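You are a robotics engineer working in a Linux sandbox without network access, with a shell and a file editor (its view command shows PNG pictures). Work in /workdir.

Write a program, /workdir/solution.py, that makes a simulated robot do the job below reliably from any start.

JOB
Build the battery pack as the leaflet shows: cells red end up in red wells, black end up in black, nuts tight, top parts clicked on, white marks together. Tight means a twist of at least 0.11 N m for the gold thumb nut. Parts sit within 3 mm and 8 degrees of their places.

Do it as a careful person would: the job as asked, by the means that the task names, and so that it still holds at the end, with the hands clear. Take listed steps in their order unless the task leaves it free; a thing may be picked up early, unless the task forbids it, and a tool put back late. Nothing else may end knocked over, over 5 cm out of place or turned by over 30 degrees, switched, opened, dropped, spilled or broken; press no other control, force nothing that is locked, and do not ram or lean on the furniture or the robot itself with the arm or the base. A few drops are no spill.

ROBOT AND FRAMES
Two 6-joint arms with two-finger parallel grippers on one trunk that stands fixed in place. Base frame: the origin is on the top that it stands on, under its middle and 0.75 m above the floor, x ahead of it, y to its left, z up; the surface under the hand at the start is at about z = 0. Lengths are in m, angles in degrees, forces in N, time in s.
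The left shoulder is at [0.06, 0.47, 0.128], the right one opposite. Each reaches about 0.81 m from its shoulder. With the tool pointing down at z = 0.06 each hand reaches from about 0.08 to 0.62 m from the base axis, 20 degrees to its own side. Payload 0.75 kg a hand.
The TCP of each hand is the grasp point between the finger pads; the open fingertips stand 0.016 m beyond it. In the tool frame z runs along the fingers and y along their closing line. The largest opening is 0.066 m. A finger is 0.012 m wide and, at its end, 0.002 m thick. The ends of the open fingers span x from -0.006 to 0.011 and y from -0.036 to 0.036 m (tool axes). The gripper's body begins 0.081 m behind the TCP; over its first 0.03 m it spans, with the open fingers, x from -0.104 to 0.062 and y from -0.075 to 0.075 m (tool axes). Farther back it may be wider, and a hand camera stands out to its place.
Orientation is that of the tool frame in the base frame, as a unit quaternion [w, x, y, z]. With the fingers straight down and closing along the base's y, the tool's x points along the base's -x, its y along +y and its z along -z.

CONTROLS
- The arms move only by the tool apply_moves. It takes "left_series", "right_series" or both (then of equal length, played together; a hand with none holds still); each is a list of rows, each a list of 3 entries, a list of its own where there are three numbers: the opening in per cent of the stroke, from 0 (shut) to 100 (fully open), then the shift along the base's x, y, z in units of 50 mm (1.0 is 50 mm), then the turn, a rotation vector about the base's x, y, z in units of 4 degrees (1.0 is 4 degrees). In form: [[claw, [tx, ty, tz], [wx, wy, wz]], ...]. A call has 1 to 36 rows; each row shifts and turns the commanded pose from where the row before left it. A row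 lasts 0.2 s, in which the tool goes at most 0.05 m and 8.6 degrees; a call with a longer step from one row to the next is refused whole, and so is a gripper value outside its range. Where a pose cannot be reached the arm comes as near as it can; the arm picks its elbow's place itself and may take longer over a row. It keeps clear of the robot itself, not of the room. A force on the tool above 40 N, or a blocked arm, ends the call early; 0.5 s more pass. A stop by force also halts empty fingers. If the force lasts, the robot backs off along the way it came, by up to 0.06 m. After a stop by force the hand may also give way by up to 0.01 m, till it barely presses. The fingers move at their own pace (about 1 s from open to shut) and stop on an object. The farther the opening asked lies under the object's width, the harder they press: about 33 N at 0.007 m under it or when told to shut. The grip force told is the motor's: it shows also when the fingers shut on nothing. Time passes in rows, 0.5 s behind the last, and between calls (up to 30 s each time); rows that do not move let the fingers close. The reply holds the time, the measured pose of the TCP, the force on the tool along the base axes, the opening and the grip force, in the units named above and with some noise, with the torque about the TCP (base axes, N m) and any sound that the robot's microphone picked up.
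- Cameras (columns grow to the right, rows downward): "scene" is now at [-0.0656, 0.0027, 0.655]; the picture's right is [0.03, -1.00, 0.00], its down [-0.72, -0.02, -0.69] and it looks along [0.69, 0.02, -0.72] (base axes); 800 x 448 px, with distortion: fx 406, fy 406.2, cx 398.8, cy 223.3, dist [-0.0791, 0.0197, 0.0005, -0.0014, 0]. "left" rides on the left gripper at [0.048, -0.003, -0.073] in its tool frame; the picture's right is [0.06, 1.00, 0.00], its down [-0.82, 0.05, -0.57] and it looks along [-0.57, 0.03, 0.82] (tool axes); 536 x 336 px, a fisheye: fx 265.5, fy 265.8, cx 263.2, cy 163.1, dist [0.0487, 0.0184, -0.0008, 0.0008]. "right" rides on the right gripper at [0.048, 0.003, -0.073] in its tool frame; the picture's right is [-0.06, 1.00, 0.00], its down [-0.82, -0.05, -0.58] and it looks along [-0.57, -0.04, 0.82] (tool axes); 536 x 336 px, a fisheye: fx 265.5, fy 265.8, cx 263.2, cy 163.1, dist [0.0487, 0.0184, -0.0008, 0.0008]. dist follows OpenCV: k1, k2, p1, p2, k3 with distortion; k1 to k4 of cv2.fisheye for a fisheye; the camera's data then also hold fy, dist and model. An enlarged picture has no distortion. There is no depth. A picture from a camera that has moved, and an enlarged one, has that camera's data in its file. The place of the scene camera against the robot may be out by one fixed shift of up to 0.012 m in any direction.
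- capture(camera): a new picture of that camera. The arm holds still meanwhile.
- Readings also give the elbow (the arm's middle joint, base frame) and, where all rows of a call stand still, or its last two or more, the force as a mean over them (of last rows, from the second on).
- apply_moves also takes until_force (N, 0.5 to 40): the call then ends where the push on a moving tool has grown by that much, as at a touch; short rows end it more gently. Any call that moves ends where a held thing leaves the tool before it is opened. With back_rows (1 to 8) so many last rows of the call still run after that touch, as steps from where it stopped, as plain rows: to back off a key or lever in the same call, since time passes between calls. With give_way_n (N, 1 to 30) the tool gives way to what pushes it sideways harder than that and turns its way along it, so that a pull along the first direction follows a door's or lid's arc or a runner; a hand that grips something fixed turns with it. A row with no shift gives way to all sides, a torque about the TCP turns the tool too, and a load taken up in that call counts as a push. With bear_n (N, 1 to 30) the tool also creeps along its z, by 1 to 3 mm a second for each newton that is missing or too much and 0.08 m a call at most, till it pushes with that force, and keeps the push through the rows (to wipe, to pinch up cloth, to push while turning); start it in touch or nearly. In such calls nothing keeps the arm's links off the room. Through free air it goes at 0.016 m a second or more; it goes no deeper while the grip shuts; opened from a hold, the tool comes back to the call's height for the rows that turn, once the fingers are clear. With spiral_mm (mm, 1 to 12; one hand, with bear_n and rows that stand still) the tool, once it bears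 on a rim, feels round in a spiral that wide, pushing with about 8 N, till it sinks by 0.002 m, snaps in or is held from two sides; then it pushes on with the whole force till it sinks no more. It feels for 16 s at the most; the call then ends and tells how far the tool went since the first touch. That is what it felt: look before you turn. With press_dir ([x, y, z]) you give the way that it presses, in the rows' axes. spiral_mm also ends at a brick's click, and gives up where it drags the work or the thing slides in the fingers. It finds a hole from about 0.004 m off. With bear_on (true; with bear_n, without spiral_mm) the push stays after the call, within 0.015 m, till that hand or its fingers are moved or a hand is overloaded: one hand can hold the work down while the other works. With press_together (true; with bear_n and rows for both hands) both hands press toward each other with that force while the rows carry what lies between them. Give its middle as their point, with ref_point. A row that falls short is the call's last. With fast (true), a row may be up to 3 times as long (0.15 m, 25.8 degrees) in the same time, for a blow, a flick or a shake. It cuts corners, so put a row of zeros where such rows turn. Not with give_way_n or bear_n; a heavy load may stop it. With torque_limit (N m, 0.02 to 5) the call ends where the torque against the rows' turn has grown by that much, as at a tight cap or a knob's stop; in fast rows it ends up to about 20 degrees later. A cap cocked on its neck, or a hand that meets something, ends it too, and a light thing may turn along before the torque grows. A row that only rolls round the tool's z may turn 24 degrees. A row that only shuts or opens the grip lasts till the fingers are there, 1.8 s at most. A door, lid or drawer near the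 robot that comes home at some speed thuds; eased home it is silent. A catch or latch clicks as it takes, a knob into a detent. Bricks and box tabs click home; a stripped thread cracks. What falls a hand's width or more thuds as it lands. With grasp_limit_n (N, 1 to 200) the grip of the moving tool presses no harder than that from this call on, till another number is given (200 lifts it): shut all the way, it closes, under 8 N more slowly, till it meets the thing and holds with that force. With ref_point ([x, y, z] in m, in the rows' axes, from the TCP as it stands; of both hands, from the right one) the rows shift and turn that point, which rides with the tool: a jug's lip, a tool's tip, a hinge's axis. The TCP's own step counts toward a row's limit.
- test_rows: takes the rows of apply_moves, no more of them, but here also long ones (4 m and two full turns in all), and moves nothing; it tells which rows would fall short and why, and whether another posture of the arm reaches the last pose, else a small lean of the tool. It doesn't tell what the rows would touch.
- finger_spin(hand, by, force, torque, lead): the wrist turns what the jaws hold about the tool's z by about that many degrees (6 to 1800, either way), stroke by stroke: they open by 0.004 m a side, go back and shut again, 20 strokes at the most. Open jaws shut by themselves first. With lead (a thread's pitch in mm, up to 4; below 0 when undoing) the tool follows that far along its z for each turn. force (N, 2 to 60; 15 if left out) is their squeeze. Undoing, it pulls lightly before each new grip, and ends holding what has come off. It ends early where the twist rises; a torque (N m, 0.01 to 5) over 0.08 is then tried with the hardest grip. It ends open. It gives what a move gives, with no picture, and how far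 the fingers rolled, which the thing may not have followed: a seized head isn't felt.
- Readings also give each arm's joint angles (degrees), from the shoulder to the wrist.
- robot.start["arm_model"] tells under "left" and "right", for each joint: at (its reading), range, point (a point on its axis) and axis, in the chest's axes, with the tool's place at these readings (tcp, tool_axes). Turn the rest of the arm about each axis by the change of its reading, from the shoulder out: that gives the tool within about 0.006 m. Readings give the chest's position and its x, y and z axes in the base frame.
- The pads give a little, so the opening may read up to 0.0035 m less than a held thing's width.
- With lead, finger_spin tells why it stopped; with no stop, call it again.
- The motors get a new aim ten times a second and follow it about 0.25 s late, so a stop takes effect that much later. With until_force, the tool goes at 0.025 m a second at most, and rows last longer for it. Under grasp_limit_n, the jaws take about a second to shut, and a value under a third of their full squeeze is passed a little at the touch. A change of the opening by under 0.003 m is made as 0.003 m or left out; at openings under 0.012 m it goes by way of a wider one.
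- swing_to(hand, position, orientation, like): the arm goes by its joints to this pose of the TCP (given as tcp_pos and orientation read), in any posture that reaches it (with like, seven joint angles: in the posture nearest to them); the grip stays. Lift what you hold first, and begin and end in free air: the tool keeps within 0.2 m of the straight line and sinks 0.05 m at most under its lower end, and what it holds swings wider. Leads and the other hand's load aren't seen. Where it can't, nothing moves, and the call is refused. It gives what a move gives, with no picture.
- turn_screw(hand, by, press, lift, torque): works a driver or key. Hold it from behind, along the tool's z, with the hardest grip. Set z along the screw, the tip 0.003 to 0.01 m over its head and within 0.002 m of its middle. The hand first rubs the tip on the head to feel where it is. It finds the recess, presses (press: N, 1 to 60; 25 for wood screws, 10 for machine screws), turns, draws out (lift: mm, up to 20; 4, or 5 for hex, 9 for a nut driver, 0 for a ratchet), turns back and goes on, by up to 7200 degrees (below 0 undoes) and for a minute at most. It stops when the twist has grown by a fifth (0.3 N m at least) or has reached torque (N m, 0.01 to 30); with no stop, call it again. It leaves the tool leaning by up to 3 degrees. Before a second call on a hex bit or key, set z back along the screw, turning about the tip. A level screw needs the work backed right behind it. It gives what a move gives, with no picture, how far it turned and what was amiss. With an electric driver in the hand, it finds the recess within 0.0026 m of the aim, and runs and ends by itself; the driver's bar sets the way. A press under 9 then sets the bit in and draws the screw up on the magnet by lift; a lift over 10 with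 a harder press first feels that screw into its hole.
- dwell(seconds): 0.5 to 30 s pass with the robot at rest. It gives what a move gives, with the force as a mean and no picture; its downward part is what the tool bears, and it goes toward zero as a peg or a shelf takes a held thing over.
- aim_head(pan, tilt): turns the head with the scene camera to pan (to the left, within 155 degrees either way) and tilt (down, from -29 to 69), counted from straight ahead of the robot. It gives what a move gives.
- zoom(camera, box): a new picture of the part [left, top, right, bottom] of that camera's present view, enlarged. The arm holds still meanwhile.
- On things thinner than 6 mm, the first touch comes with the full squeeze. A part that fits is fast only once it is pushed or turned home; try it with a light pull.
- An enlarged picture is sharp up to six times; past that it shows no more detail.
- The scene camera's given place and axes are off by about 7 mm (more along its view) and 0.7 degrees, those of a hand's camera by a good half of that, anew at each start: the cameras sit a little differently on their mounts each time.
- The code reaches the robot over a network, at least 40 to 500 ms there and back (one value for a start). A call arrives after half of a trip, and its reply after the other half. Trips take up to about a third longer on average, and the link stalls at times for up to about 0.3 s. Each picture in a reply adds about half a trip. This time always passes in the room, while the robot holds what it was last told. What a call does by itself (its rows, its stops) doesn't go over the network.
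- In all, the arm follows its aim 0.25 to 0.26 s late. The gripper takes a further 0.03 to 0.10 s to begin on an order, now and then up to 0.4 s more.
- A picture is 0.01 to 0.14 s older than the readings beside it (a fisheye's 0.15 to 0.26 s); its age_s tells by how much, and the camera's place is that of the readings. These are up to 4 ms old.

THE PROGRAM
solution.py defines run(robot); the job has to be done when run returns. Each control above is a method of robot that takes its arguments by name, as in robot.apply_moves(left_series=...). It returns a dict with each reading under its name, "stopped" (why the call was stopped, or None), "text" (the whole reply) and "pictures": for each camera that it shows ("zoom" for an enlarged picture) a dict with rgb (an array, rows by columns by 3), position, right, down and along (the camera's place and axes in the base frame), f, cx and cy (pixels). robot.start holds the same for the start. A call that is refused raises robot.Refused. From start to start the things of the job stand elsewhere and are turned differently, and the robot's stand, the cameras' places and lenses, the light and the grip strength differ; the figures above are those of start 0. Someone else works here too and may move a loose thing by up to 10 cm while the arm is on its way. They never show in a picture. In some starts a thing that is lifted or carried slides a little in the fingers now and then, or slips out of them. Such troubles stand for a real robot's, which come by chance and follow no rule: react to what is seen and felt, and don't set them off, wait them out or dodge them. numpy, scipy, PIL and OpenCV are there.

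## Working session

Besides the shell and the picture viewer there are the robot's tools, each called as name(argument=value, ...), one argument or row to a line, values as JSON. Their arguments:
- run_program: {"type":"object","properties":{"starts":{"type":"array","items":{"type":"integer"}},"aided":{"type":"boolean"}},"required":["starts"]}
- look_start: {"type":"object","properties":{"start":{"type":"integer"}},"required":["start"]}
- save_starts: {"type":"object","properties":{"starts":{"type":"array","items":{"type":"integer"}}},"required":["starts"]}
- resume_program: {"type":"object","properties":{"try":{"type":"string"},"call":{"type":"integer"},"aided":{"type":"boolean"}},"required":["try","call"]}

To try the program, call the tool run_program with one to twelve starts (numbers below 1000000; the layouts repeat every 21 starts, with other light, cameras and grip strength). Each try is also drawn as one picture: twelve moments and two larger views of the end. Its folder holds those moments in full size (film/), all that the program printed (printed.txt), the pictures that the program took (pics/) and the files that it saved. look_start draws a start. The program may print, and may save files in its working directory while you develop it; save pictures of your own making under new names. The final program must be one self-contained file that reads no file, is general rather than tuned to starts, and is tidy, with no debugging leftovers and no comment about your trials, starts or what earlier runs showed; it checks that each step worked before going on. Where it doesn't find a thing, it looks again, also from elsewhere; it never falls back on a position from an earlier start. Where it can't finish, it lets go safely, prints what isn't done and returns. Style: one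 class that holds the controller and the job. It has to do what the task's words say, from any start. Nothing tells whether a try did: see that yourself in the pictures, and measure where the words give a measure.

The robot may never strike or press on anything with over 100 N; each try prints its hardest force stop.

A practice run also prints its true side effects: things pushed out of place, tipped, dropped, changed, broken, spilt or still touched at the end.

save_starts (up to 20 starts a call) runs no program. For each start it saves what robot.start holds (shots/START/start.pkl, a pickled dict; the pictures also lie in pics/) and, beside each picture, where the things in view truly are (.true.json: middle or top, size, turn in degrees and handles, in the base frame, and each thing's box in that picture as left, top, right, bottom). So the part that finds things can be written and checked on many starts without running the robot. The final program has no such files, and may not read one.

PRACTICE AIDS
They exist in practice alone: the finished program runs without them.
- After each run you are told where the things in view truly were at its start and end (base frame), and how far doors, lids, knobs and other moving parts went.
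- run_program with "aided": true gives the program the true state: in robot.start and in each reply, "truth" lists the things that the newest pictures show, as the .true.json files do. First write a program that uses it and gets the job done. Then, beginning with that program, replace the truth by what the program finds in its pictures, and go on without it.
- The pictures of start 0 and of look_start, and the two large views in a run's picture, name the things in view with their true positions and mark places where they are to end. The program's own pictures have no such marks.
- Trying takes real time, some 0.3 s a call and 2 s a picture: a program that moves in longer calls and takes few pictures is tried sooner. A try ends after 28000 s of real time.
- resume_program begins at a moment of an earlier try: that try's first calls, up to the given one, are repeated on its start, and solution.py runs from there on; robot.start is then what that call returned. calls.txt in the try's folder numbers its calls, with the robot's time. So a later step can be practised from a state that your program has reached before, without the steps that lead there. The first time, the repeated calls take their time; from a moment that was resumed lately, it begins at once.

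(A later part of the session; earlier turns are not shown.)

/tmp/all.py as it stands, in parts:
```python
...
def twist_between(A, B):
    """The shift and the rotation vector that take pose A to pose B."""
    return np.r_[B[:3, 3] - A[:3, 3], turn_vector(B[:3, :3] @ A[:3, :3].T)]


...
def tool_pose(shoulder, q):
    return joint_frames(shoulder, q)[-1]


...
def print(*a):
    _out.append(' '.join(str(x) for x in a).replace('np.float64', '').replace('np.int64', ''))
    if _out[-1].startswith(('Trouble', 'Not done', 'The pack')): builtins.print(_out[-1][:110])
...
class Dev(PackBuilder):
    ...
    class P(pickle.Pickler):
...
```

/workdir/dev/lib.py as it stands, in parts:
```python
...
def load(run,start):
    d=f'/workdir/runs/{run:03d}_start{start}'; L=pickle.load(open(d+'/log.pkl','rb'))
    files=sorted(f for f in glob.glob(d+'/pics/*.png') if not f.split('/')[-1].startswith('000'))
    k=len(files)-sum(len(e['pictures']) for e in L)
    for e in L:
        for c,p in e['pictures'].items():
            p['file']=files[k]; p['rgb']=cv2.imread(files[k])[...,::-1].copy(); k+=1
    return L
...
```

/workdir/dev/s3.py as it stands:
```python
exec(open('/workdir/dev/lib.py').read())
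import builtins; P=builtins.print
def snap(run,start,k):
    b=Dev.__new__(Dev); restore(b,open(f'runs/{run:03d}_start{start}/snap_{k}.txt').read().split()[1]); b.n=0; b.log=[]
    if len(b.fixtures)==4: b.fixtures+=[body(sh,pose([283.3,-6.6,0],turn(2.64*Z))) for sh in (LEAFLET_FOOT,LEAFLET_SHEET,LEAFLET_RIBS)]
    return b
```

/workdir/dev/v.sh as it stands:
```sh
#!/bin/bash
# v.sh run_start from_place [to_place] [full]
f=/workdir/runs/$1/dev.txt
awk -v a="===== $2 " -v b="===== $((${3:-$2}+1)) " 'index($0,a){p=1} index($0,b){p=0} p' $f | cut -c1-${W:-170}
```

```bash
cd /workdir && cat dev/r2.py dev/lib.py | head -70
```

```text
exec(open('/workdir/dev/lib.py').read())
run,st=map(int,sys.argv[1:3]); want=list(map(int,sys.argv[3:])); ims=[]
class D(Dev):
    def look(s,*a,**k):
        v=super().look(*a,**k)
        if s.n in want: ims.extend(draw(x) for x in v)
        return v
b=replay(run,st,max(want),cls=D)
mont([np.hstack([cv2.copyMakeBorder(a,0,536-448,0,0,0),b]) for a,b in zip(ims[::2],ims[1::2])],'v/a.png',1)
import glob,pickle,sys,time,json
import subprocess
_t=''.join(open(f).read() for f in sorted(glob.glob('/workdir/src/*.py')))+open('/workdir/dev/wrap.py').read()
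open('/tmp/all.py','w').write(_t); exec(compile(_t,'/tmp/all.py','exec'))
_logprint=print
del print
np.set_printoptions(precision=2,suppress=True,linewidth=190)
sys.path.append('/workdir'); from mont import mont
def load(run,start):
    d=f'/workdir/runs/{run:03d}_start{start}'; L=pickle.load(open(d+'/log.pkl','rb'))
    files=sorted(f for f in glob.glob(d+'/pics/*.png') if not f.split('/')[-1].startswith('000'))
    k=len(files)-sum(len(e['pictures']) for e in L)
    for e in L:
        for c,p in e['pictures'].items():
            p['file']=files[k]; p['rgb']=cv2.imread(files[k])[...,::-1].copy(); k+=1
    return L
def draw(view,bodies=None,scale=1,allpts=False):
    im=np.clip(view.rgb[...,::-1],0,255).astype(np.uint8); im=cv2.resize(im,None,fx=scale,fy=scale,interpolation=cv2.INTER_CUBIC)
    for b in (view.scene if bodies is None else bodies):
        loc=b.shape.points if allpts else visible_edges(view,b).local
        for p in project(view,place(b.T,loc)):
            cv2.circle(im,tuple(int(round(16*((v+.5)*scale-.5))) for v in np.clip(p,-1e3,1e4)),10,(255,0,255),-1,cv2.LINE_AA,4)
    return im

_build0=Dev.build
class End(BaseException): pass
class Replay:
    class Refused(Exception): pass
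    def __init__(s,run,start,upto=10**9):
        s.L=load(run,start); s.k=0; s.upto=upto; s.start=pickle.load(open(f'/workdir/runs/{run:03d}_start{start}/start.pkl','rb'))
    def __getattr__(s,name):
        def f(**kw):
            if s.k>=min(len(s.L),s.upto): raise End
            e=s.L[s.k]
            if e['control']!=name or e['args'].get('camera')!=kw.get('camera'):
                print('diverged at',s.k+1,e['control'],name); raise End
            s.k+=1; return e
        return f
def replay(run,start,upto=10**9,cls=None):
    globals().update(SNAP=None,UPTO=99); Dev.build=_build0
    exec(open(f'/workdir/runs/{run:03d}_start{start}/solution.py').read().split('SNAP, UPTO = None, 99')[1],globals())
    b=(cls or Dev)(Replay(run,start,upto))
    globals()['print']=_logprint
    try: b.build()
    except End: pass
    except RuntimeError as e: _logprint('RuntimeError',e)
    finally: del globals()['print']
    return b
```

```bash
cd /workdir && export OMP_NUM_THREADS=1 OPENBLAS_NUM_THREADS=1 && cat > dev/n1.py <<'P'
exec(open('/workdir/dev/s3.py').read())
run,st,a,b=map(int,sys.argv[1:5])
L=pickle.load(open(f'runs/{run:03d}_start{st}/log.pkl','rb'))
for n in range(a,b):
    e=L[n-1]
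    if e['control']!='apply_moves': continue
    nm='left' if 'left_series' in e['args'] else 'right'
    rows=e['args'][nm+'_series']; nx=L[n]['pre'][nm]
    sh=np.array([60,470*(1 if nm=='left' else -1),128])
    lag=twist_between(tool_pose(sh,nx['aim']),tool_pose(sh,e['post'][nm]['read']))
    P(n,[w for w in e['who'] if w not in('play','call','drive')][-2:],len(rows),'q',e['post'][nm]['read'].round(1),'lag',(e['post'][nm]['read']-nx['aim']).round(2),lag[:3].round(1),'F',e[nm+'_wrist_force'])
P
python3 dev/n1.py 25 33 850 885 | cut -c1-220; echo; python3 dev/n1.py 25 33 625 648 | cut -c1-220
```

```text
850 ['settle', 'nudge'] 3 q [ 31.4  40.9  55.1  41.9  71.4 -79.8] lag [ 0.    0.    0.   -0.23  0.14  0.61] [-0.2 -0.7 -0.6] F [-4.5, -2.9, 2.2]
851 ['settle', 'nudge'] 2 q [ 31.4  40.9  55.1  41.9  71.2 -80.2] lag [0. 0. 0. 0. 0. 0.] [0. 0. 0.] F [3.5, 1.8, 4.0]
852 ['close_on', 'set_jaws'] 3 q [ 31.4  40.9  55.2  42.   71.  -80.6] lag [ -23.85   -2.26    4.18   77.81   -4.46 -152.57] [ 9.8 -2.2 13.1] F [2.5, 0.3, 4.6]
853 ['tighten', 'swing'] 17 q [ 55.   42.8  51.8 -35.9  74.9  72.7] lag [-0.3  -0.31  0.75 -0.07 -0.56  0.76] [ 1.8 -2.6 -0.8] F [-9.4, -16.7, 0.1]
854 ['fasten', 'tighten'] 1 q [ 55.   43.   51.5 -36.1  75.2  72.8] lag [-0.22 -0.12  0.45 -0.26 -0.24  0.86] [ 1.7 -2.5 -0.8] F [-4.0, -6.5, 0.3]
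855 ['let_go', 'set_jaws'] 3 q [ 55.3  43.1  51.4 -36.1  74.8  72.6] lag [ 23.82   2.39  -3.73 -77.82   3.79 152.43] [ -9.    2.9 -15.7] F [4.1, 6.0, 2.0]
856 ['tighten', 'swing'] 17 q [ 31.3  39.6  57.   41.9  70.1 -81.1] lag [-0.16 -1.12  1.88  0.19 -1.01 -1.24] [-1.  -2.9  1. ] F [-16.5, -8.9, -3.0]
859 ['settle', 'nudge'] 2 q [ 31.4  40.2  56.4  41.9  70.4 -80.3] lag [ 0.03 -0.09  0.24  0.    0.   -0.13] [-0.9 -0.2 -0.5] F [-15.5, -9.7, -2.3]
860 ['settle', 'nudge'] 2 q [ 31.4  40.5  55.7  42.   70.6 -80.1] lag [ 0.07 -0.05  0.    0.   -0.21  0.33] [0.2 0.8 0.6] F [-15.2, -9.3, -1.2]
861 ['settle', 'nudge'] 2 q [ 31.4  40.5  55.7  42.   70.6 -80.1] lag [ 0.06 -0.04  0.    0.   -0.19  0.3 ] [0.2 0.7 0.5] F [1.3, 0.1, 2.0]
862 ['settle', 'nudge'] 2 q [ 31.3  40.6  55.6  41.8  70.7 -80.1] lag [0. 0. 0. 0. 0. 0.] [0. 0. 0.] F [-8.3, -4.5, -1.0]
863 ['close_on', 'set_jaws'] 3 q [ 31.3  40.5  55.8  42.   70.6 -80.6] lag [ -23.83   -2.79    5.12   77.9    -5.37 -152.61] [ 9.5 -1.9 13.2] F [3.4, 1.0, 3.8]
864 ['tighten', 'swing'] 17 q [ 54.7  42.2  52.7 -35.8  74.4  72.8] lag [-0.4  -1.08  2.06  0.16 -1.55  0.79] [ 1.2 -3.3 -0.8] F [-10.5, -16.7, 1.7]
865 ['fasten', 'tighten'] 1 q [ 54.7  42.6  52.  -35.7  75.   72.8] lag [-0.38 -0.71  1.37  0.21 -0.96  0.74] [ 1.3 -3.1 -0.8] F [-10.3, -14.9, 0.9]
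866 ['let_go', 'set_jaws'] 3 q [ 55.   42.8  51.7 -35.8  75.1  72.8] lag [ 23.76   2.24  -3.77 -77.62   4.12 152.92] [ -9.3   1.6 -14.8] F [-7.9, -11.4, -1.5]
867 ['tighten', 'swing'] 18 q [ 31.1  40.1  56.4  41.9  70.3 -81.4] lag [-0.21 -0.41  0.89  0.12 -0.69 -1.22] [ 1.2 -2.1 -0.6] F [-17.4, -10.1, -3.0]
870 ['settle', 'nudge'] 2 q [ 31.1  40.5  55.6  41.9  71.2 -80.4] lag [0. 0. 0. 0. 0. 0.] [0. 0. 0.] F [-16.9, -10.7, -2.5]
871 ['close_on', 'set_jaws'] 3 q [ 31.1  40.8  55.2  42.1  71.8 -80.5] lag [ -23.91   -1.82    3.28   77.9    -3.25 -152.6 ] [ 8.5 -2.3 13.5] F [-16.3, -10.1, 0.6]
872 ['tighten', 'swing'] 17 q [ 54.7  41.6  53.8 -35.9  73.8  72.9] lag [-0.29 -0.95  1.88 -0.09 -1.22  0.85] [ 0.6 -3.4 -0.7] F [-10.8, -16.3, 1.5]
873 ['fasten', 'tighten'] 1 q [ 54.7  41.8  53.5 -36.   74.1  73.1] lag [-0.26 -0.76  1.55 -0.12 -0.91  0.98] [ 0.6 -3.3 -0.7] F [-8.6, -14.6, -1.2]
874 ['let_go', 'set_jaws'] 3 q [ 55.1  41.9  53.4 -35.9  74.2  72.9] lag [ 24.01   1.63  -2.66 -77.85   3.24 153.42] [-11.1   2.6 -14.7] F [-8.4, -10.4, -0.1]
875 ['tighten', 'swing'] 17 q [ 31.1  39.7  56.7  41.5  70.2 -80.6] lag [ 0.   -0.53  0.72 -0.38 -0.72 -0.09] [ 0.7 -1.3  0.6] F [-17.5, -9.7, -3.4]
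878 ['settle', 'nudge'] 2 q [ 31.   40.5  55.9  42.   71.5 -81.2] lag [ 0.09  0.    0.1   0.   -0.17  0.14] [-0.4  0.7 -0.5] F [-15.8, -8.7, -2.0]
879 ['settle', 'nudge'] 2 q [ 30.9  40.5  55.9  42.   71.4 -81.3] lag [0. 0. 0. 0. 0. 0.] [0. 0. 0.] F [-9.9, -3.9, -0.2]
880 ['close_on', 'set_jaws'] 3 q [ 30.9  40.4  55.9  42.   71.4 -81.5] lag [ -23.87   -1.47    2.63   77.84   -2.77 -153.23] [ 8.7 -2.  13.2] F [-8.5, -4.3, -0.2]
881 ['tighten', 'swing'] 17 q [ 54.5  40.9  55.2 -35.9  72.8  72.5] lag [-0.27 -0.97  1.92 -0.04 -1.4   0.72] [ 0.5 -2.9 -0.8] F [-12.1, -16.3, 1.0]
882 ['fasten', 'tighten'] 1 q [ 54.5  41.1  54.9 -35.8  73.1  72.5] lag [-0.29 -0.85  1.64  0.09 -1.16  0.79] [ 0.5 -2.8 -0.7] F [-11.1, -17.2, -0.2]
883 ['let_go', 'set_jaws'] 3 q [ 54.7  41.1  54.7 -35.8  73.2  72.4] lag [ 23.78   1.23  -1.96 -77.79   2.44 153.27] [ -9.5   1.3 -14.8] F [-9.4, -12.3, -2.3]
884 ['tighten', 'swing'] 17 q [ 30.9  39.2  58.   42.4  69.8 -81.7] lag [-0.09 -0.67  1.27  0.41 -0.94 -0.91] [-0.2 -0.9  0.5] F [-16.5, -10.6, -2.2]

626 ['settle', 'nudge'] 2 q [-50.8  42.4  48.2  29.5  88.3 -87.3] lag [ 0.08  0.    0.04  0.   -0.13  0.09] [ 0.7  0.3 -0.2] F [-5.9, 8.0, -0.8]
627 ['settle', 'nudge'] 2 q [-50.9  42.5  48.1  29.5  88.4 -87.3] lag [ 0.    0.    0.02 -0.17 -0.2   0.27] [ 0.  -0.8 -0.4] F [-4.2, 6.4, -0.8]
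628 ['settle', 'nudge'] 2 q [-50.9  42.6  47.9  29.6  88.5 -87.2] lag [0. 0. 0. 0. 0. 0.] [0. 0. 0.] F [-5.8, 9.0, -1.4]
629 ['close_on', 'set_jaws'] 3 q [-50.9  42.5  47.9  29.7  88.8 -87.5] lag [ -21.55   -1.18    1.98   59.99   -1.65 -179.54] [-6.4 -6.6 -0. ] F [-11.2, 14.6, 0.4]
630 ['tighten', 'swing'] 23 q [-29.3  42.4  48.3 -30.3  88.6  92.5] lag [ 0.1  -1.34  2.37  0.02 -1.87  0.51] [0.  1.2 0.4] F [-14.3, 7.5, 0.2]
631 ['fasten', 'tighten'] 1 q [-29.2  42.9  47.3 -30.3  89.4  92.9] lag [ 0.13 -0.79  1.38 -0.05 -1.    0.87] [0.1 1.2 0.4] F [-18.0, 9.0, -4.3]
632 ['let_go', 'set_jaws'] 3 q [-29.3  43.   47.3 -30.3  89.4  92.9] lag [ 21.57  -0.02   0.38 -59.85  -0.13 180.6 ] [ 6.   7.5 -0.4] F [-0.7, -0.7, 0.7]
633 ['tighten', 'swing'] 25 q [-50.7  42.1  48.4  29.3  88.7 -88.3] lag [ 0.09 -0.9   1.46 -0.26 -0.83 -0.58] [-1.1  1.4  0.5] F [-12.0, 16.0, -2.7]
636 ['settle', 'nudge'] 2 q [-50.8  42.4  48.3  29.5  88.7 -88.1] lag [ 0.04 -0.2   0.27  0.    0.   -0.41] [-0.3  1.   0.5] F [-11.5, 14.6, -3.4]
637 ['settle', 'nudge'] 2 q [-50.9  42.9  47.2  29.5  89.1 -87.3] lag [ 0.   -0.11  0.   -0.06 -0.27  0.78] [ 0.5 -0.8  1. ] F [-12.6, 15.9, -5.0]
638 ['settle', 'nudge'] 2 q [-50.9  43.3  46.9  29.6  89.3 -88. ] lag [ 0.01  0.    0.08  0.   -0.36  0.23] [ 0.7 -0.7 -0.4] F [-5.5, 6.6, 0.2]
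639 ['settle', 'nudge'] 2 q [-50.8  43.5  46.8  29.5  89.5 -88. ] lag [0. 0. 0. 0. 0. 0.] [0. 0. 0.] F [6.1, -8.7, 3.9]
640 ['close_on', 'set_jaws'] 3 q [-50.9  43.2  47.3  29.6  89.4 -88.6] lag [ -21.46    0.53   -1.03   59.83    1.03 -180.16] [-6.1 -6.1 -0.7] F [-1.8, 1.6, 1.7]
641 ['tighten', 'swing'] 23 q [-29.3  41.8  50.  -30.3  87.1  92.1] lag [ 0.13 -0.86  1.66 -0.06 -1.32  0.48] [ 0.2  1.2 -0.4] F [-13.9, 6.8, 0.2]
642 ['fasten', 'tighten'] 1 q [-29.3  42.   49.6 -30.2  87.4  92.2] lag [ 0.11 -0.66  1.3  -0.03 -1.04  0.56] [ 0.3  1.1 -0.4] F [-3.6, 2.9, -0.2]
643 ['let_go', 'set_jaws'] 3 q [-29.3  42.   49.6 -30.2  87.4  92.1] lag [ 21.5   -0.87   2.41 -59.77  -2.04 179.97] [ 6.   7.1 -3.1] F [-1.5, 0.4, 0.3]
644 ['tighten', 'swing'] 23 q [-51.   42.   48.6  29.5  88.3 -88.8] lag [-0.21 -0.93  1.47 -0.04 -1.09 -0.93] [-1.9 -1.   1.1] F [-11.2, 15.6, -3.3]
647 ['settle', 'nudge'] 2 q [-51.   42.7  47.8  29.8  88.9 -87.4] lag [ 0.   -0.16  0.   -0.25 -0.14  0.8 ] [-0.3 -0.9  1.1] F [-8.2, 9.4, -2.1]
```

```bash
cd /workdir && W=190 dev/v.sh 025_start35 6 | head -60
```

```text
362 ===== 6 the spacer frame cpu 88
365  tiles H [  0.81 233.  ] cov:0.82/465 cel*:0.82/9 cel*:0.89/51 cel*:0.57/26 cel*:0.29/12 spa:0.75/766 lin:0.73/132 lin:0.95/116 fus:0.74/93 mod:0.70/65 cel*:0.52/25 cel*:0.00/0 nut:0.69/
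365 plan 7.5 [('right', 35, 59, [22, 12, 123, 51, 43, 74]), ('right', 35, 59, [45, 42, 62, 30, 54, 121])]
369   look r [0.02 0.59 0.84 0.11 0.06 0.06] ('spacer frame', (0.72), [-0.34, 0.13, 0.64, 0.12, -0.04, 0.12]) H [0. 0.]
373   look r [0.06 0.07 0.22 0.02 0.01 0.  ] ('spacer frame', (0.68), [-0.02, -0.03, -0.03, -0.04, 0.08, 0.01]) H [0. 0.]
384   look r [ 0.2  -0.25  0.57  0.03 -0.05 -0.12] ('spacer frame', (0.66), [-1.41, -0.08, 0.01, 0.7, 0.15, 0.13]) H [  0.72 608.  ]
384     looked [ 0.64  1.62 70.82] [ 0.55 -0.21 -0.08] F [-13.6, -12.9, -5.2] open 57.6
388   look r [0.01 0.03 0.11 0.06 0.01 0.  ] ('spacer frame', (0.66), [-0.01, -0.0, 0.05, 0.03, -0.0, 0.01]) H [  0.74 623.  ]
388     looked [ 1.36  1.03 43.25] [0.15 0.05 0.1 ] F [-4.0, -2.8, 2.0] open 57.6
392     feel [ 0.89  0.92 37.38] [0.46 0.03 0.11] F [1.8, 2.1, 3.7] open 57.6
393     feel [ 0.25  0.66 36.19] [0.6  0.19 0.16] F [-7.4, -6.9, 1.7] open 57.6
394     feel [ 0.25  0.66 36.09] [0.6  0.19 0.16] F [5.0, 3.4, 8.1] open 57.6
395     feel [ 0.14  0.57 36.  ] [0.68 0.32 0.03] F [6.0, 4.7, 6.2] open 57.6
396     feel [-0.07  0.46 35.79] [ 0.63  0.42 -0.02] F [1.8, 1.2, 4.6] open 57.6
397     feel [-0.2   0.38 35.7 ] [0.7  0.5  0.01] F [6.0, 4.7, 8.0] open 57.6
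398     feel [-0.36  0.34 35.27] [0.53 0.32 0.03] F [0.4, -1.4, 6.4] open 57.6
399     feel [-0.24  0.42 35.25] [0.45 0.24 0.01] F [6.5, 4.8, 9.8] open 57.6
400     feel [-0.24  0.42 35.25] [0.45 0.24 0.01] F [-0.5, -2.4, 7.2] open 57.6
402   look r [ 0.05  0.28  0.   -0.01 -0.   -0.01] ('spacer frame', (0.64), [-0.05, -0.02, -0.06, 0.07, -0.45, 0.02]) H [  0.71 621.  ]
402     looked [ 0.85  1.16 36.08] [ 0.08  0.13 -0.05] F [-0.5, -2.4, 7.2] open 57.6
408   look r [-0.2  -0.07  0.2  -0.02  0.    0.  ] ('spacer frame', (0.66), [-0.01, 0.02, -0.0, -0.08, 0.02, -0.04]) H [  0.74 629.  ]
408     looked [ 1.99  0.72 46.99] [-0.19 -0.39 -0.26] F [10.8, 9.2, -3.8] open 57.6
412     feel [ 1.03  0.24 36.73] [ 0.48 -1.03 -0.27] F [14.8, 13.9, 0.3] open 57.6
413     feel [ 0.73  0.33 36.62] [ 0.43 -1.18 -0.06] F [14.1, 12.7, -0.2] open 57.6
414     feel [-0.78  0.02 35.1 ] [ 0.4  -1.26  0.16] F [9.7, 9.8, -0.8] open 57.6
415     feel [-0.68 -0.18 35.2 ] [ 0.4  -1.26  0.16] F [10.4, 11.5, -2.1] open 57.6
416     feel [-0.87 -0.53 34.96] [ 0.18 -1.7   0.19] F [11.6, 11.2, -0.5] open 57.6
418   look r [ 0.19 -0.2   0.13  0.08  0.05  0.01] ('spacer frame', (0.65), [-0.03, -0.01, 0.02, 0.03, -0.39, 0.02]) H [  0.69 623.  ]
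418     looked [ 0.76  0.54 35.82] [-0.13 -1.73  0.05] F [11.6, 11.2, -0.5] open 57.6
424   look r [-0.08  0.14 -0.04 -0.03  0.   -0.03] ('spacer frame', (0.65), [0.01, 0.02, -0.01, -0.05, 0.07, -0.03]) H [  0.74 622.  ]
424     looked [ 1.68  1.21 43.26] [-0.47 -0.08 -0.13] F [-6.0, -6.7, 0.1] open 57.6
428     feel [ 0.92  1.21 37.69] [-0.75  0.   -0.  ] F [-7.7, -7.4, 0.3] open 57.6
429     feel [ 0.13  0.87 37.35] [-0.91  0.31  0.1 ] F [-2.5, -2.3, 2.4] open 57.6
430     feel [-0.7  -0.07 36.03] [-1.51  0.68  0.22] F [-13.5, -13.8, -0.2] open 57.6
431     feel [ 0.07  0.34 35.44] [-1.45  0.43  0.22] F [-6.4, -5.8, 1.4] open 57.6
432     feel [ 0.09  0.32 35.53] [-1.52  0.35  0.2 ] F [-12.2, -14.1, -0.5] open 57.6
433     feel [-0.32  0.39 35.2 ] [-1.68  0.65 -0.21] F [-11.2, -10.3, 0.6] open 57.6
434     feel [-0.44  0.31 35.2 ] [-1.62  0.75 -0.27] F [7.6, 7.0, 6.2] open 57.6
435     feel [-0.42  0.29 34.99] [-1.68  0.65 -0.21] F [6.7, 4.5, 6.9] open 57.6
437   look r [ 0.04  0.09  0.15  0.01 -0.02 -0.01] ('spacer frame', (0.67), [0.14, -0.01, 0.05, 0.12, 1.68, -0.04]) H [  0.73 613.  ]
437     looked [ 0.77  1.18 36.1 ] [ 0.04  0.57 -0.14] F [6.7, 4.5, 6.9] open 57.6
443   look r [-0.27 -0.28 -0.06 -0.01  0.01 -0.01] ('spacer frame', (0.68), [0.0, 0.01, 0.03, -0.06, 0.2, -0.05]) H [  0.76 613.  ]
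443     looked [ 0.92  1.22 46.95] [ 0.17 -0.35 -0.18] F [9.2, 10.3, -2.1] open 57.6
447     feel [-0.32 -0.55 35.32] [ 0.46 -0.61 -0.23] F [14.8, 14.3, 1.2] open 57.6
448     feel [-0.7  -0.43 34.32] [ 0.53 -0.74 -0.1 ] F [11.9, 12.2, 2.2] open 57.6
450   look r [ 0.32  0.24  0.15  0.05  0.02 -0.01] ('spacer frame', (0.65), [-0.01, -0.01, 0.03, 0.06, -0.06, 0.02]) H [  0.7 621. ]
450     looked [ 0.73  0.5  35.29] [ 0.53 -0.76 -0.23] F [11.9, 12.2, 2.2] open 57.6
456   look r [ 0.01 -0.11  0.5   0.05 -0.03  0.04] ('spacer frame', (0.66), [0.27, 0.0, 0.02, -0.01, 4.42, -0.05]) H [  0.74 612.  ]
456     looked [ 0.77  0.47 29.52] [ 4.8   0.42 -0.49] F [-12.6, -12.0, 2.9] open 57.6
460     feel [ 0.61  0.14 23.56] [-0.11  0.35  0.02] F [-17.0, -19.3, 4.9] open 57.6
461     feel [ 0.61  0.15 23.46] [-0.1   0.33  0.1 ] F [-11.1, -12.3, 7.4] open 57.6
462     feel [ 0.71  0.25 23.46] [-0.1   0.33  0.1 ] F [-8.7, -11.5, 8.5] open 57.6
463     feel [ 0.91  0.55 23.36] [-0.08  0.66  0.11] F [-15.4, -17.7, 5.9] open 57.6
464     feel [ 1.16  1.19 23.38] [0.08 0.51 0.07] F [4.4, 1.1, 13.1] open 57.6
465     feel [ 1.07  1.26 23.36] [-0.02  0.41  0.13] F [2.0, -0.6, 9.0] open 57.6
466     feel [ 1.03  1.27 23.29] [-0.43  0.14  0.14] F [-12.2, -13.2, 2.7] open 57.6
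467     feel [ 1.08  1.27 23.29] [-0.42 -0.01  0.1 ] F [-12.0, -12.2, 2.6] open 57.6
468     feel [ 1.03  1.27 23.29] [-0.43  0.14  0.14] F [5.1, 2.7, 10.3] open 57.6
Trouble: the holder has moved.
474  tiles H [  0.22 300.  ] cov:0.84/465 cel*:0.06/49 cel*:0.08/51 cel*:0.26/37 cel*:0.22/7 spa:0.14/279 lin:0.83/132 lin:0.93/116 fus:0.75/93 mod:0.00/0 cel*:0.00/3 cel*:0.15/11 nut:0.00/0
```

View /workdir/runs/025_start35/film.png

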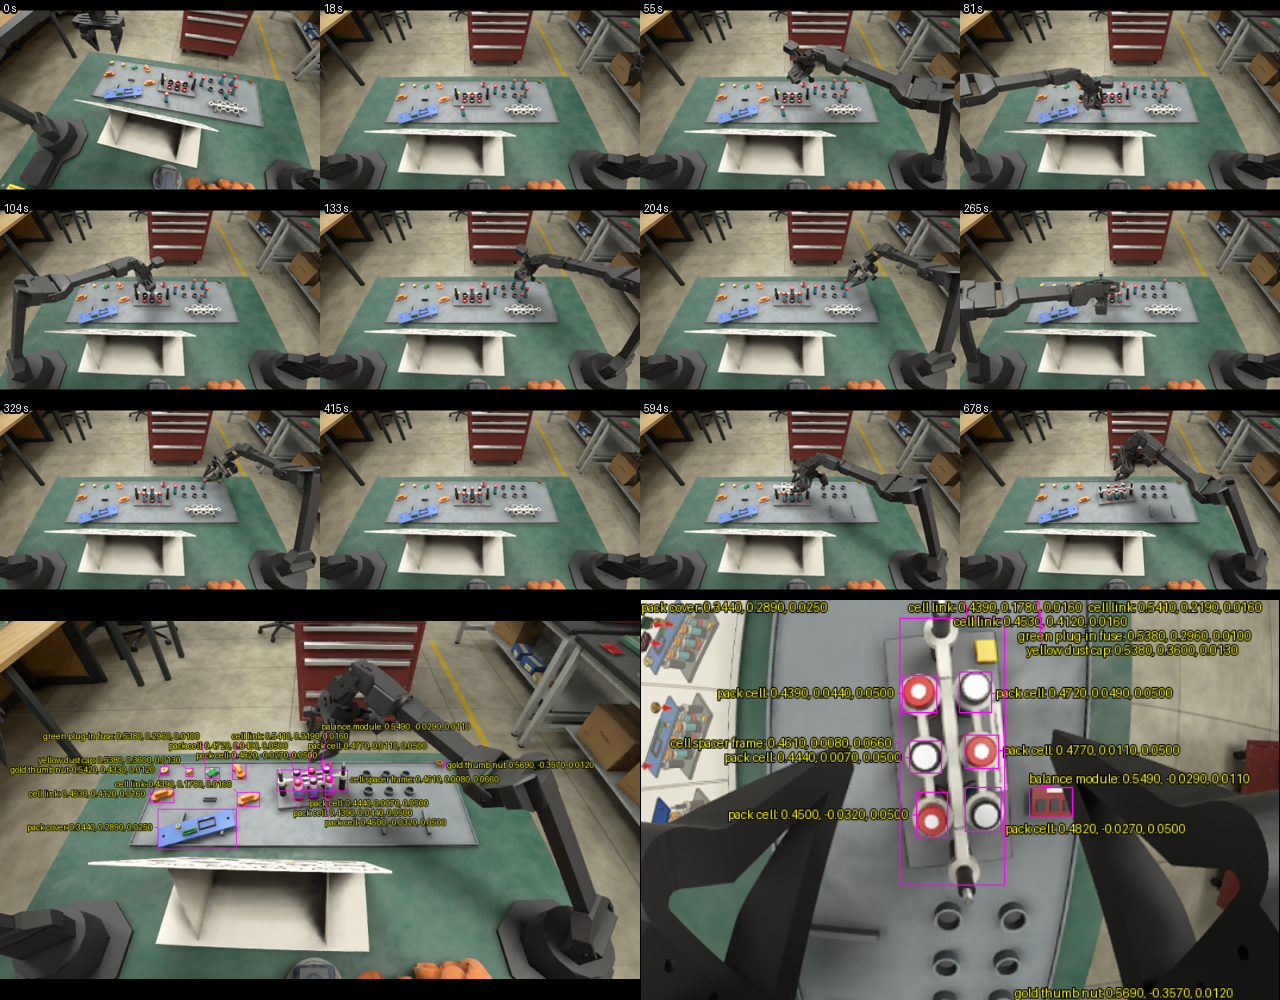

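```bash
cd /workdir && export OMP_NUM_THREADS=1 OPENBLAS_NUM_THREADS=1; W=190 dev/v.sh 025_start35 6 | tail -n +61 | cut -c1-120; python3 dev/n1.py 25 35 455 505 | cut -c1-220
```

```text
475 STOPPED stopped in row 4 (right hand): the force on the tool passed its limit at 40 N (the readings are from after t
Trouble: the right arm was stopped (stopped in row 4 (right hand): the force on the tool passed its limit at 40 N (the r
480  tiles H [  0.07 315.  ] cov:0.85/465 cel*:0.05/55 cel*:0.11/55 cel*:0.02/41 cel*:0.04/45 spa:0.17/287 lin:0.83/132 
481 STOPPED stopped in row 4 (right hand): the force on the tool passed its limit at 40 N (the readings are from after t
Trouble: the right arm was stopped (stopped in row 4 (right hand): the force on the tool passed its limit at 40 N (the r
485  tiles H [  0.13 253.  ] cov:0.84/465 cel*:0.08/37 cel*:0.03/34 cel*:0.03/30 cel*:0.00/5 spa:0.15/286 lin:0.83/132 l
486 STOPPED stopped in row 4 (right hand): the force on the tool passed its limit at 40 N (the readings are from after t
Trouble: the right arm was stopped (stopped in row 4 (right hand): the force on the tool passed its limit at 40 N (the r
490  tiles H [  0.06 257.  ] cov:0.84/465 cel*:0.03/37 cel*:0.03/35 cel*:0.03/32 cel*:0.00/7 spa:0.13/287 lin:0.84/132 l
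491 STOPPED stopped in row 4 (right hand): the force on the tool passed its limit at 40 N (the readings are from after t
Trouble: the right arm was stopped (stopped in row 4 (right hand): the force on the tool passed its limit at 40 N (the r
495  tiles H [  0.02 267.  ] cov:0.84/465 cel*:0.00/48 cel*:0.00/44 cel*:0.00/34 cel*:0.00/7 spa:0.14/286 lin:0.84/132 l
496 STOPPED stopped in row 4 (right hand): the force on the tool passed its limit at 40 N (the readings are from after t
Trouble: the right arm was stopped (stopped in row 4 (right hand): the force on the tool passed its limit at 40 N (the r
500  tiles H [  0.01 278.  ] cov:0.85/465 cel*:0.02/49 cel*:0.00/49 cel*:0.03/37 cel*:0.13/13 spa:0.13/281 lin:0.81/132 
501 STOPPED stopped in row 4 (right hand): the force on the tool passed its limit at 40 N (the readings are from after t
Trouble: the right arm was stopped (stopped in row 4 (right hand): the force on the tool passed its limit at 40 N (the r
504 SOUND ['heard: thud']
Not done: the spacer frame, a link, a link, a link, the cover, a thumb nut, a thumb nut, the balance module, the fuse, t
calls 504 cpu 150
457 ['settle', 'nudge'] 2 q [ 45.6  43.2  53.   22.3  63.7 127. ] lag [ 0.   -0.5   1.06  0.06 -0.54  0.27] [-1.1 -1.4 -0.8] F [-15.6, -14.9, 1.6]
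458 ['settle', 'nudge'] 2 q [ 45.6  43.8  51.9  21.9  64.4 127.1] lag [ 0.   -0.07  0.24 -0.16  0.    0.26] [-0.2 -0.9 -0.9] F [-12.9, -14.1, 3.9]
459 ['settle', 'nudge'] 2 q [ 45.6  44.   51.4  21.9  64.7 127. ] lag [ 0.   -0.59  0.14 -0.16  0.    0.15] [ 0.2 -0.5  5.3] F [-15.2, -17.3, 1.3]
460 ['feel', 'nudge'] 3 q [ 45.4  44.2  51.1  22.5  64.8 126.8] lag [-0.15 -0.46 -0.13  0.28  0.04 -0.1 ] [1.1 0.  6.1] F [-17.0, -19.3, 4.9]
461 ['feel', 'nudge'] 2 q [ 45.4  44.2  51.2  22.5  64.8 126.6] lag [-0.16 -0.55 -0.12  0.18 -0.   -0.35] [ 1.5 -0.2  7. ] F [-11.1, -12.3, 7.4]
462 ['feel', 'nudge'] 2 q [ 45.4  44.3  51.1  22.5  64.9 126.7] lag [-0.23 -0.51 -0.19  0.18 -0.1  -0.57] [ 2.6 -0.3  7.1] F [-8.7, -11.5, 8.5]
463 ['feel', 'nudge'] 2 q [ 45.3  44.6  50.5  22.7  65.3 126.8] lag [-0.31 -0.18 -0.78  0.47  0.2  -0.67] [3.2 0.6 7.3] F [-15.4, -17.7, 5.9]
464 ['feel', 'nudge'] 2 q [ 45.4  44.6  50.6  22.7  65.  126.7] lag [-0.28 -0.22 -0.56  0.89 -0.35 -0.96] [3.  2.3 7.4] F [4.4, 1.1, 13.1]
465 ['feel', 'nudge'] 2 q [ 45.4  44.6  50.6  22.6  65.1 126.7] lag [-0.23 -0.21 -0.59  1.05 -0.31 -1.11] [2.2 2.9 7.6] F [2.0, -0.6, 9.0]
466 ['feel', 'nudge'] 2 q [ 45.6  44.7  50.3  22.   65.3 127. ] lag [-0.1  -0.12 -0.69  0.45 -0.1  -0.97] [2.  2.3 6.4] F [-12.2, -13.2, 2.7]
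467 ['feel', 'nudge'] 2 q [ 45.6  44.6  50.5  21.9  65.  127.1] lag [-0.14 -0.27 -0.42  0.35 -0.33 -1.17] [2.6 1.6 6.4] F [-12.0, -12.2, 2.6]
468 ['feel', 'nudge'] 2 q [ 45.6  44.7  50.3  22.   65.3 127. ] lag [0. 0. 0. 0. 0. 0.] [0. 0. 0.] F [5.1, 2.7, 10.3]
471 ['rise', 'glide'] 8 q [ 45.9  44.7  45.8  20.3  70.8 130.3] lag [0. 0. 0. 0. 0. 0.] [0. 0. 0.] F [-16.7, -18.0, -9.2]
475 ['lay_down', 'travel'] 32 q [ 45.1  45.1  46.4  19.6  72.2 128.1] lag [0. 0. 0. 0. 0. 0.] [0. 0. 0.] F [-12.5, -12.2, -8.8]
476 ['lay_down', 'travel'] 3 q [ 45.6  45.2  45.2  19.4  72.4 128.5] lag [ 0.   -1.09  9.68  0.7  -8.12 -2.92] [ -0.1  -0.  -40. ] F [-7.5, -6.5, -8.4]
477 ['rise', 'glide'] 8 q [ 45.6  45.7  34.9  19.1  80.3 131.6] lag [0. 0. 0. 0. 0. 0.] [0. 0. 0.] F [-19.7, -19.5, -12.6]
481 ['lay_down', 'travel'] 28 q [ 45.4  46.   34.7  18.5  81.3 131. ] lag [0. 0. 0. 0. 0. 0.] [0. 0. 0.] F [-18.8, -18.9, -11.8]
482 ['lay_down', 'travel'] 3 q [ 45.5  46.4  33.4  18.6  81.8 131.1] lag [0. 0. 0. 0. 0. 0.] [0. 0. 0.] F [-12.6, -12.0, -12.0]
486 ['lay_down', 'travel'] 28 q [ 45.   46.4  33.6  18.1  82.2 130.1] lag [0. 0. 0. 0. 0. 0.] [0. 0. 0.] F [-19.8, -18.9, -12.1]
487 ['lay_down', 'travel'] 3 q [ 45.1  46.4  33.5  18.5  82.1 129.9] lag [0. 0. 0. 0. 0. 0.] [0. 0. 0.] F [-12.0, -11.5, -11.3]
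491 ['lay_down', 'travel'] 28 q [ 44.   46.2  33.9  17.7  82.4 127.9] lag [0. 0. 0. 0. 0. 0.] [0. 0. 0.] F [-13.9, -13.0, -10.4]
492 ['lay_down', 'travel'] 3 q [ 44.8  46.5  32.1  17.9  83.  128.2] lag [0. 0. 0. 0. 0. 0.] [0. 0. 0.] F [-6.0, -6.6, -8.8]
496 ['lay_down', 'travel'] 28 q [ 44.5  46.8  32.1  17.5  83.5 127.3] lag [0. 0. 0. 0. 0. 0.] [0. 0. 0.] F [-20.0, -18.6, -12.1]
497 ['lay_down', 'travel'] 3 q [ 44.7  46.8  30.8  17.6  84.2 127.3] lag [0. 0. 0. 0. 0. 0.] [0. 0. 0.] F [-16.9, -16.5, -12.8]
501 ['lay_down', 'travel'] 28 q [ 44.   47.1  31.6  16.9  84.  126.6] lag [0. 0. 0. 0. 0. 0.] [0. 0. 0.] F [-18.3, -17.2, -12.0]
502 ['lay_down', 'travel'] 3 q [ 44.4  47.1  29.9  17.2  84.7 126.2] lag [0. 0. 0. 0. 0. 0.] [0. 0. 0.] F [-18.6, -19.3, -13.9]
503 ['let_go', 'set_jaws'] 3 q [ 26.8 -10.2  94.4   1.1  97.   -2.2] lag [ 0.22 -0.65  0.35  0.02 -0.18 -0.  ] [-2.3  0.2  1.6] F [6.0, 3.1, 5.1]Traceback (most recent call last):
  File "/workdir/dev/n1.py", line 8, in <module>
    rows=e['args'][nm+'_series']; nx=L[n]['pre'][nm]
                                     ~^^^
IndexError: list index out of range
```

```bash
cd /workdir && cat > dev/st.py <<'P'
import sys,glob,re
run=int(sys.argv[1])
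for f in sorted(glob.glob(f'/workdir/runs/{run:03d}_start*/dev.txt'),key=lambda f:int(f.split('start')[1].split('/')[0])):
    out=[]; cur=None; last=''
    for l in open(f):
        if '=====' in l: cur=[l.split()[2],'',0]; out.append(cur)
        elif cur:
            w=l.split()
            if len(w)>1 and w[1]=='feel':
                if last!='feel': cur[1]+='f'
            elif len(w)>1 and w[1]=='plan': cur[1]+='P' if l.count("('")<3 else 'R'
            elif l.startswith('Trouble'): cur[1]+='!'
            elif 'STOPPED' in l and 'torque' not in l: cur[1]+='S'
            elif 'SOUND' in l: cur[1]+='*' if 'thud' not in l else 'T'
            if len(w)>1: last=w[1]
    print(f.split('start')[1].split('/')[0], ' '.join(f"{c[0]}:{re.sub('!{3,}','!!!',c[1])[:22]}" for c in out))
P
python3 dev/st.py 25
```

```text
23 0:Pf 1:Pf 2:Pf 3:R!Pf 4:Rf 5:Rf 6:Pff 7:Pf 8:Pf 9:Pf 10:Pf 11:Pf 12:Pf 13:Pff* 14:Pf*S 15:Pf*
24 0:P!Pf 1:Pf 2:Pf 3:Rf 4:Rf 5:Rf 6:Pff 7:Pf 8:Pf 9:Pf 10:Pf 11:Pf 12:P!Pf!!!
25 0:Pf 1:Pf 2:Pf 3:Rf 4:Rf 5:Rf 6:Pffff 7:Pf 8:Pf 9:Pf 10:Pf 11:Pf 12:Pf 13:Pf* 14:Pffffff!Pf* 15:P!Pff*
26 0:Pf 1:Pff 2:Pf 3:Rf 4:Rf 5:Rf 6:Pff 7:Pf 8:Pf 9:Pf 10:Pf 11:Pf 12:Pf!!!
27 0:Pf 1:Pf 2:Pf 3:Rf 4:Rf 5:Rf 6:Pff 7:Pf 8:Pf 9:Pf 10:Pf 11:Pf 12:P!Pf 13:Pf* 14:Pf*S!!!
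28 0:Pf 1:R!R!RS!R!R!R!R!R!R!R!R
29 0:Pf 1:Pf 2:Pf 3:Rf 4:Rf 5:Rf 6:Pff 7:Pf 8:Pf 9:Pf 10:Pf 11:Pf 12:Pf!!!
31 0:Pf 1:Pf 2:Pf 3:Rf 4:Rf 5:Rf 6:Pff 7:Pf 8:Pff 9:Pf 10:Pf 11:Pf 12:Pf 13:PfS* 14:Pff* 15:Pf*
32 0:Pf 1:Pf 2:Pf 3:Rf 4:Rf 5:Rf 6:Pfff 7:P!P!P!Pf 8:Pff 9:Pf 10:Pf 11:Pf 12:Pf!!!
33 0:Pf 1:Pf 2:Pf 3:R!Pf 4:Rf 5:Rf 6:Pff 7:Pf 8:Pf 9:Pf 10:Pf 11:Pf 12:P!Pf!!!
34 0:Pf 1:Pff 2:Pf 3:Rf 4:Rf 5:Rf 6:Pff 7:P!Pf 8:Pf 9:Pf 10:Pf 11:Pf 12:Pf 13:RPffffff!Pff* 14:Pf!!!
35 0:Pf 1:Pf 2:Pf 3:Rf 4:Rf 5:Rf 6:Pfffff!S!S!S!S!S!S!T
```

```bash
cd /workdir && W=150 dev/v.sh 025_start27 14 | grep -v "  look " | head -24;  W=150 dev/v.sh 025_start23 14 15 | grep -v "  look \|feel\|tiles"; W=150 dev/v.sh 025_start31 13 15 | grep -v "  look \|feel\|tiles\|looked"
```

```text
1053 ===== 14 the fuse cpu 192
1056  tiles H [  0.73 198.  ] cov*:0.56/142 cel*:0.83/10 cel*:0.57/12 cel*:0.00/0 cel*:0.40/13 spa*:0.25/193 lin*:0.06/31 lin*:0.09/33 mod*:0.50/30 ca
1056 plan 10.1 [('left', 23, 28, [-17, 38, 76, 24, 57, -72]), ('left', 65, 28, [-60, 31, 87, 81, 48, 73])]
1072     looked [-1.59  0.02 40.41] [2.3  0.92 1.26] F [1.0, -0.9, 6.2] open 28.9
1076     looked [-0.13 -0.37 13.8 ] [0.01 0.02 0.05] F [0.0, -1.5, 3.6] open 28.9
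1078     feel [0.17 0.24 7.95] [ 0.25  0.28 -0.15] F [-3.7, 0.5, 5.5] open 28.9
1079     feel [0.18 0.25 7.66] [ 0.26  0.28 -0.14] F [-1.5, 1.5, 5.4] open 28.9
1080     feel [0.07 0.36 6.96] [ 0.2   0.28 -0.04] F [-3.6, 1.6, 7.3] open 28.9
1081     feel [0.07 0.37 6.86] [ 0.2   0.28 -0.04] F [-3.5, 2.0, 6.7] open 28.9
1082     feel [0.09 0.39 6.34] [ 0.04  0.45 -0.01] F [-3.9, 2.3, 6.5] open 28.9
1083     feel [0.2  0.3  6.15] [ 0.53  0.42 -0.38] F [-5.8, 3.3, 7.9] open 28.9
1084     feel [ 1.51 -0.2   6.51] [ 0.33  0.26 -0.49] F [-2.7, 0.1, 7.2] open 28.9
1085     feel [ 1.55 -0.24  6.54] [ 0.23  0.19 -0.55] F [-2.9, -1.3, 8.8] open 28.9
1086     feel [0.6  0.03 6.09] [ 0.02  0.11 -0.4 ] F [-1.5, 0.5, 7.9] open 28.9
1088     looked [-0.18  0.05  5.58] [ 0.13  0.29 -0.43] F [-1.5, 0.5, 7.9] open 28.9
1089     down [0.17 0.37 5.39] [-0.27 -0.2   0.05] F [-3.8, 5.2, 11.6] open 28.9
1090 SOUND ['heard: snap']
1090     bear [ 0.29 -0.01  0.74  0.08 -0.07 -0.25] [-4.43, 4.75, 17.8]
1091     pushed [ 0.52  0.06 -0.1 ] [ 0.17 -0.06 -0.19] F [-3.7, 5.6, 7.5] open 28.9
1095   miss [2.48 2.54 3.89] holder [13.84  1.92 -5.73]
1108     bear [-0.53 -0.77  1.09  0.25  0.32 -0.04] [-6.65, 5.86, 9.95]
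1109     bear [-2.56 -0.61  0.93  0.42  0.64 -0.25] [2.3, -3.45, 21.82]
1110     bear [-4.2  -0.55  0.81  0.74  0.92 -0.1 ] [2.64, -4.05, 31.02]
1111 STOPPED stopped in row 4 (left hand): the force on the tool passed its limit at 47 N (the readings are from after the stop); the commanded pose i
1027 ===== 14 the fuse cpu 211
1030 plan 12.1 [('left', 28, 28, [-29, 17, 114, 38, 46, -95]), ('left', 60, 28, [-66, 25, 94, 74, 51, 75])]
1047     looked [-1.66  1.21 42.03] [1.75 2.21 1.11] F [-4.2, 10.3, 0.5] open 28.5
1051     looked [-0.39  0.19 15.19] [0.2  0.41 0.2 ] F [-0.9, -1.6, 4.7] open 28.5
1065     looked [-0.89  0.14  6.44] [-0.21  1.91 -1.16] F [-2.7, 0.9, 7.3] open 28.1
1066     down [-0.06 -0.47  5.51] [-0.11 -0.36 -0.01] F [-6.7, 11.7, 10.8] open 28.1
1067 SOUND ['heard: snap']
1067     bear [-0.22 -0.6   1.31  0.42 -0.15  0.05] [-9.1, 10.74, 17.74]
1068     pushed [-0.11 -0.42  0.39] [ 0.49  0.02 -0.03] F [-6.6, 10.8, 7.7] open 28.1
1072   miss [2.47 1.69 3.07] holder [ 7.51 -4.08 -7.19]
1085     bear [ 0.99  0.5   0.98 -0.04 -0.15  0.12] [-3.34, 4.14, 12.14]
1086     bear [-1.34  1.01 -0.15  0.31  0.32 -0.01] [-4.14, 4.95, 17.57]
1087     bear [-2.54  1.04 -0.73  0.63  0.43 -0.1 ] [-1.51, 1.76, 27.82]
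1088 STOPPED stopped in row 7 (left hand): the force on the tool passed its limit at 41 N (the readings are from after the stop); the commanded pose i
1088     bear [0. 0. 0. 0. 0. 0.] [-2.33, 2.06, 37.71]
1093   miss [ 1.53 -0.01  4.19] holder [ 6.8  -4.   -7.29]
1093 ===== 15 the dust cap cpu 223
1096 plan 6.7 [('left', 21, 18, [-21, 24, 99, 7, 37, -15]), ('left', 20, 18, [-40, 37, 56, -17, 76, 60])]
1115     looked [-0.51 -0.74 48.84] [-1.26 -0.9  -0.22] F [1.1, -1.2, 5.6] open 16.4
1118     looked [ 0.34 -0.42 15.72] [ 0.4  -0.    0.27] F [1.4, -1.3, 4.9] open 16.4
1126     looked [-0.25 -0.05  7.22] [ 1.34 -0.16 -2.18] F [-13.3, 12.2, -2.4] open 16.4
1127     down [ 0.53 -0.41  1.29] [-0.28 -0.13 -0.26] F [11.6, -10.1, 4.1] open 16.4
1128     bear [-0.15  0.29  2.22 -0.42  0.1   0.02] [-6.81, 5.1, 3.02]
1129 SOUND ['heard: snap']
1129     bear [ 0.16  0.18  0.72 -0.42  0.1   0.03] [3.98, -4.95, 15.44]
1130     pushed [ 0.03 -0.1   0.08] [-0.44 -0.06  0.08] F [8.0, -7.3, 0.9] open 16.4
1134   miss [ 0.09 -0.05  0.19] holder [ 7.09 -3.93 -7.03]
The pack is built.
calls 1136 cpu 230
973 ===== 13 the balance module cpu 172
976 plan 7.3 [('left', 35, 25, [-36, 16, 119, -54, 34, -84]), ('left', 35, 25, [-42, 38, 59, -32, 65, -114])]
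1004     down [ 0.41 -0.22  1.74] [-0.15  0.2  -0.23] F [14.3, -11.0, 3.8] open 23.8
1005     bear [-0.06  0.43  2.4  -0.15  0.26 -0.07] [6.47, -5.68, 8.26]
1006     bear [-0.26  0.73  2.3   0.01  0.24 -0.08] [8.42, -7.69, 16.43]
1007 STOPPED stopped in row 7 (left hand): the force on the tool passed its limit at 40 N (the readings are from after the stop); the commanded pose i
1007 SOUND ['heard: snap']
1007     bear [0. 0. 0. 0. 0. 0.] [19.08, -19.32, 27.76]
1008     pushed [-0.21  0.07  0.54] [-0.16  0.09 -0.02] F [7.3, -3.5, -0.4] open 23.8
1012   miss [0.79 0.02 0.28] holder [ 4.89 -7.26 -8.43]
1012 ===== 14 the fuse cpu 177
1015 plan 10.0 [('left', 28, 28, [-32, 35, 83, 8, 89, 15]), ('left', 60, 28, [-65, 25, 93, 74, 49, -103])]
1069     down [ 0.59 -0.26  5.5 ] [-0.59 -0.12 -0.28] F [-3.1, 9.4, 6.2] open 28.4
1070     bear [ 0.46  0.12  5.76 -0.07 -0.27 -0.49] [-6.23, 6.88, 17.84]
1071     bear [ 0.46 -0.08  5.56  0.15 -0.29 -0.62] [-8.93, 8.37, 28.52]
1072 SOUND ['heard: snap']
1072     bear [ 0.66 -0.87  0.56  0.01  0.24 -0.74] [-5.23, 6.26, 34.87]
1073     pushed [ 0.09 -0.73 -0.08] [-0.03  0.13 -0.06] F [0.4, 3.9, 3.0] open 28.4
1077   miss [0.52 1.3  1.47] holder [ 5.05 -7.62 -8.13]
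1077 ===== 15 the dust cap cpu 186
1080 plan 7.1 [('left', 21, 18, [-17, 4, 131, 26, 33, -61]), ('left', 20, 18, [-40, 39, 53, -18, 78, 61])]
1110     down [-0.24 -0.21  1.02] [ 0.08  0.07 -0.3 ] F [14.6, -10.6, 4.5] open 16.5
1111     bear [-0.34 -0.05  1.84 -0.16 -0.1   0.05] [-2.93, 2.38, 6.39]
1112 SOUND ['heard: snap']
1112     bear [-0.15 -0.15  0.74 -0.07 -0.03  0.03] [-0.6, -0.13, 13.68]
1113     pushed [-0.05  0.02 -0.11] [ 0.15 -0.08  0.32] F [0.6, 0.2, -1.4] open 16.5
1117   miss [ 0.12 -0.06  0.09] holder [ 5.15 -7.44 -8.48]
The pack is built.
calls 1119 cpu 196
```

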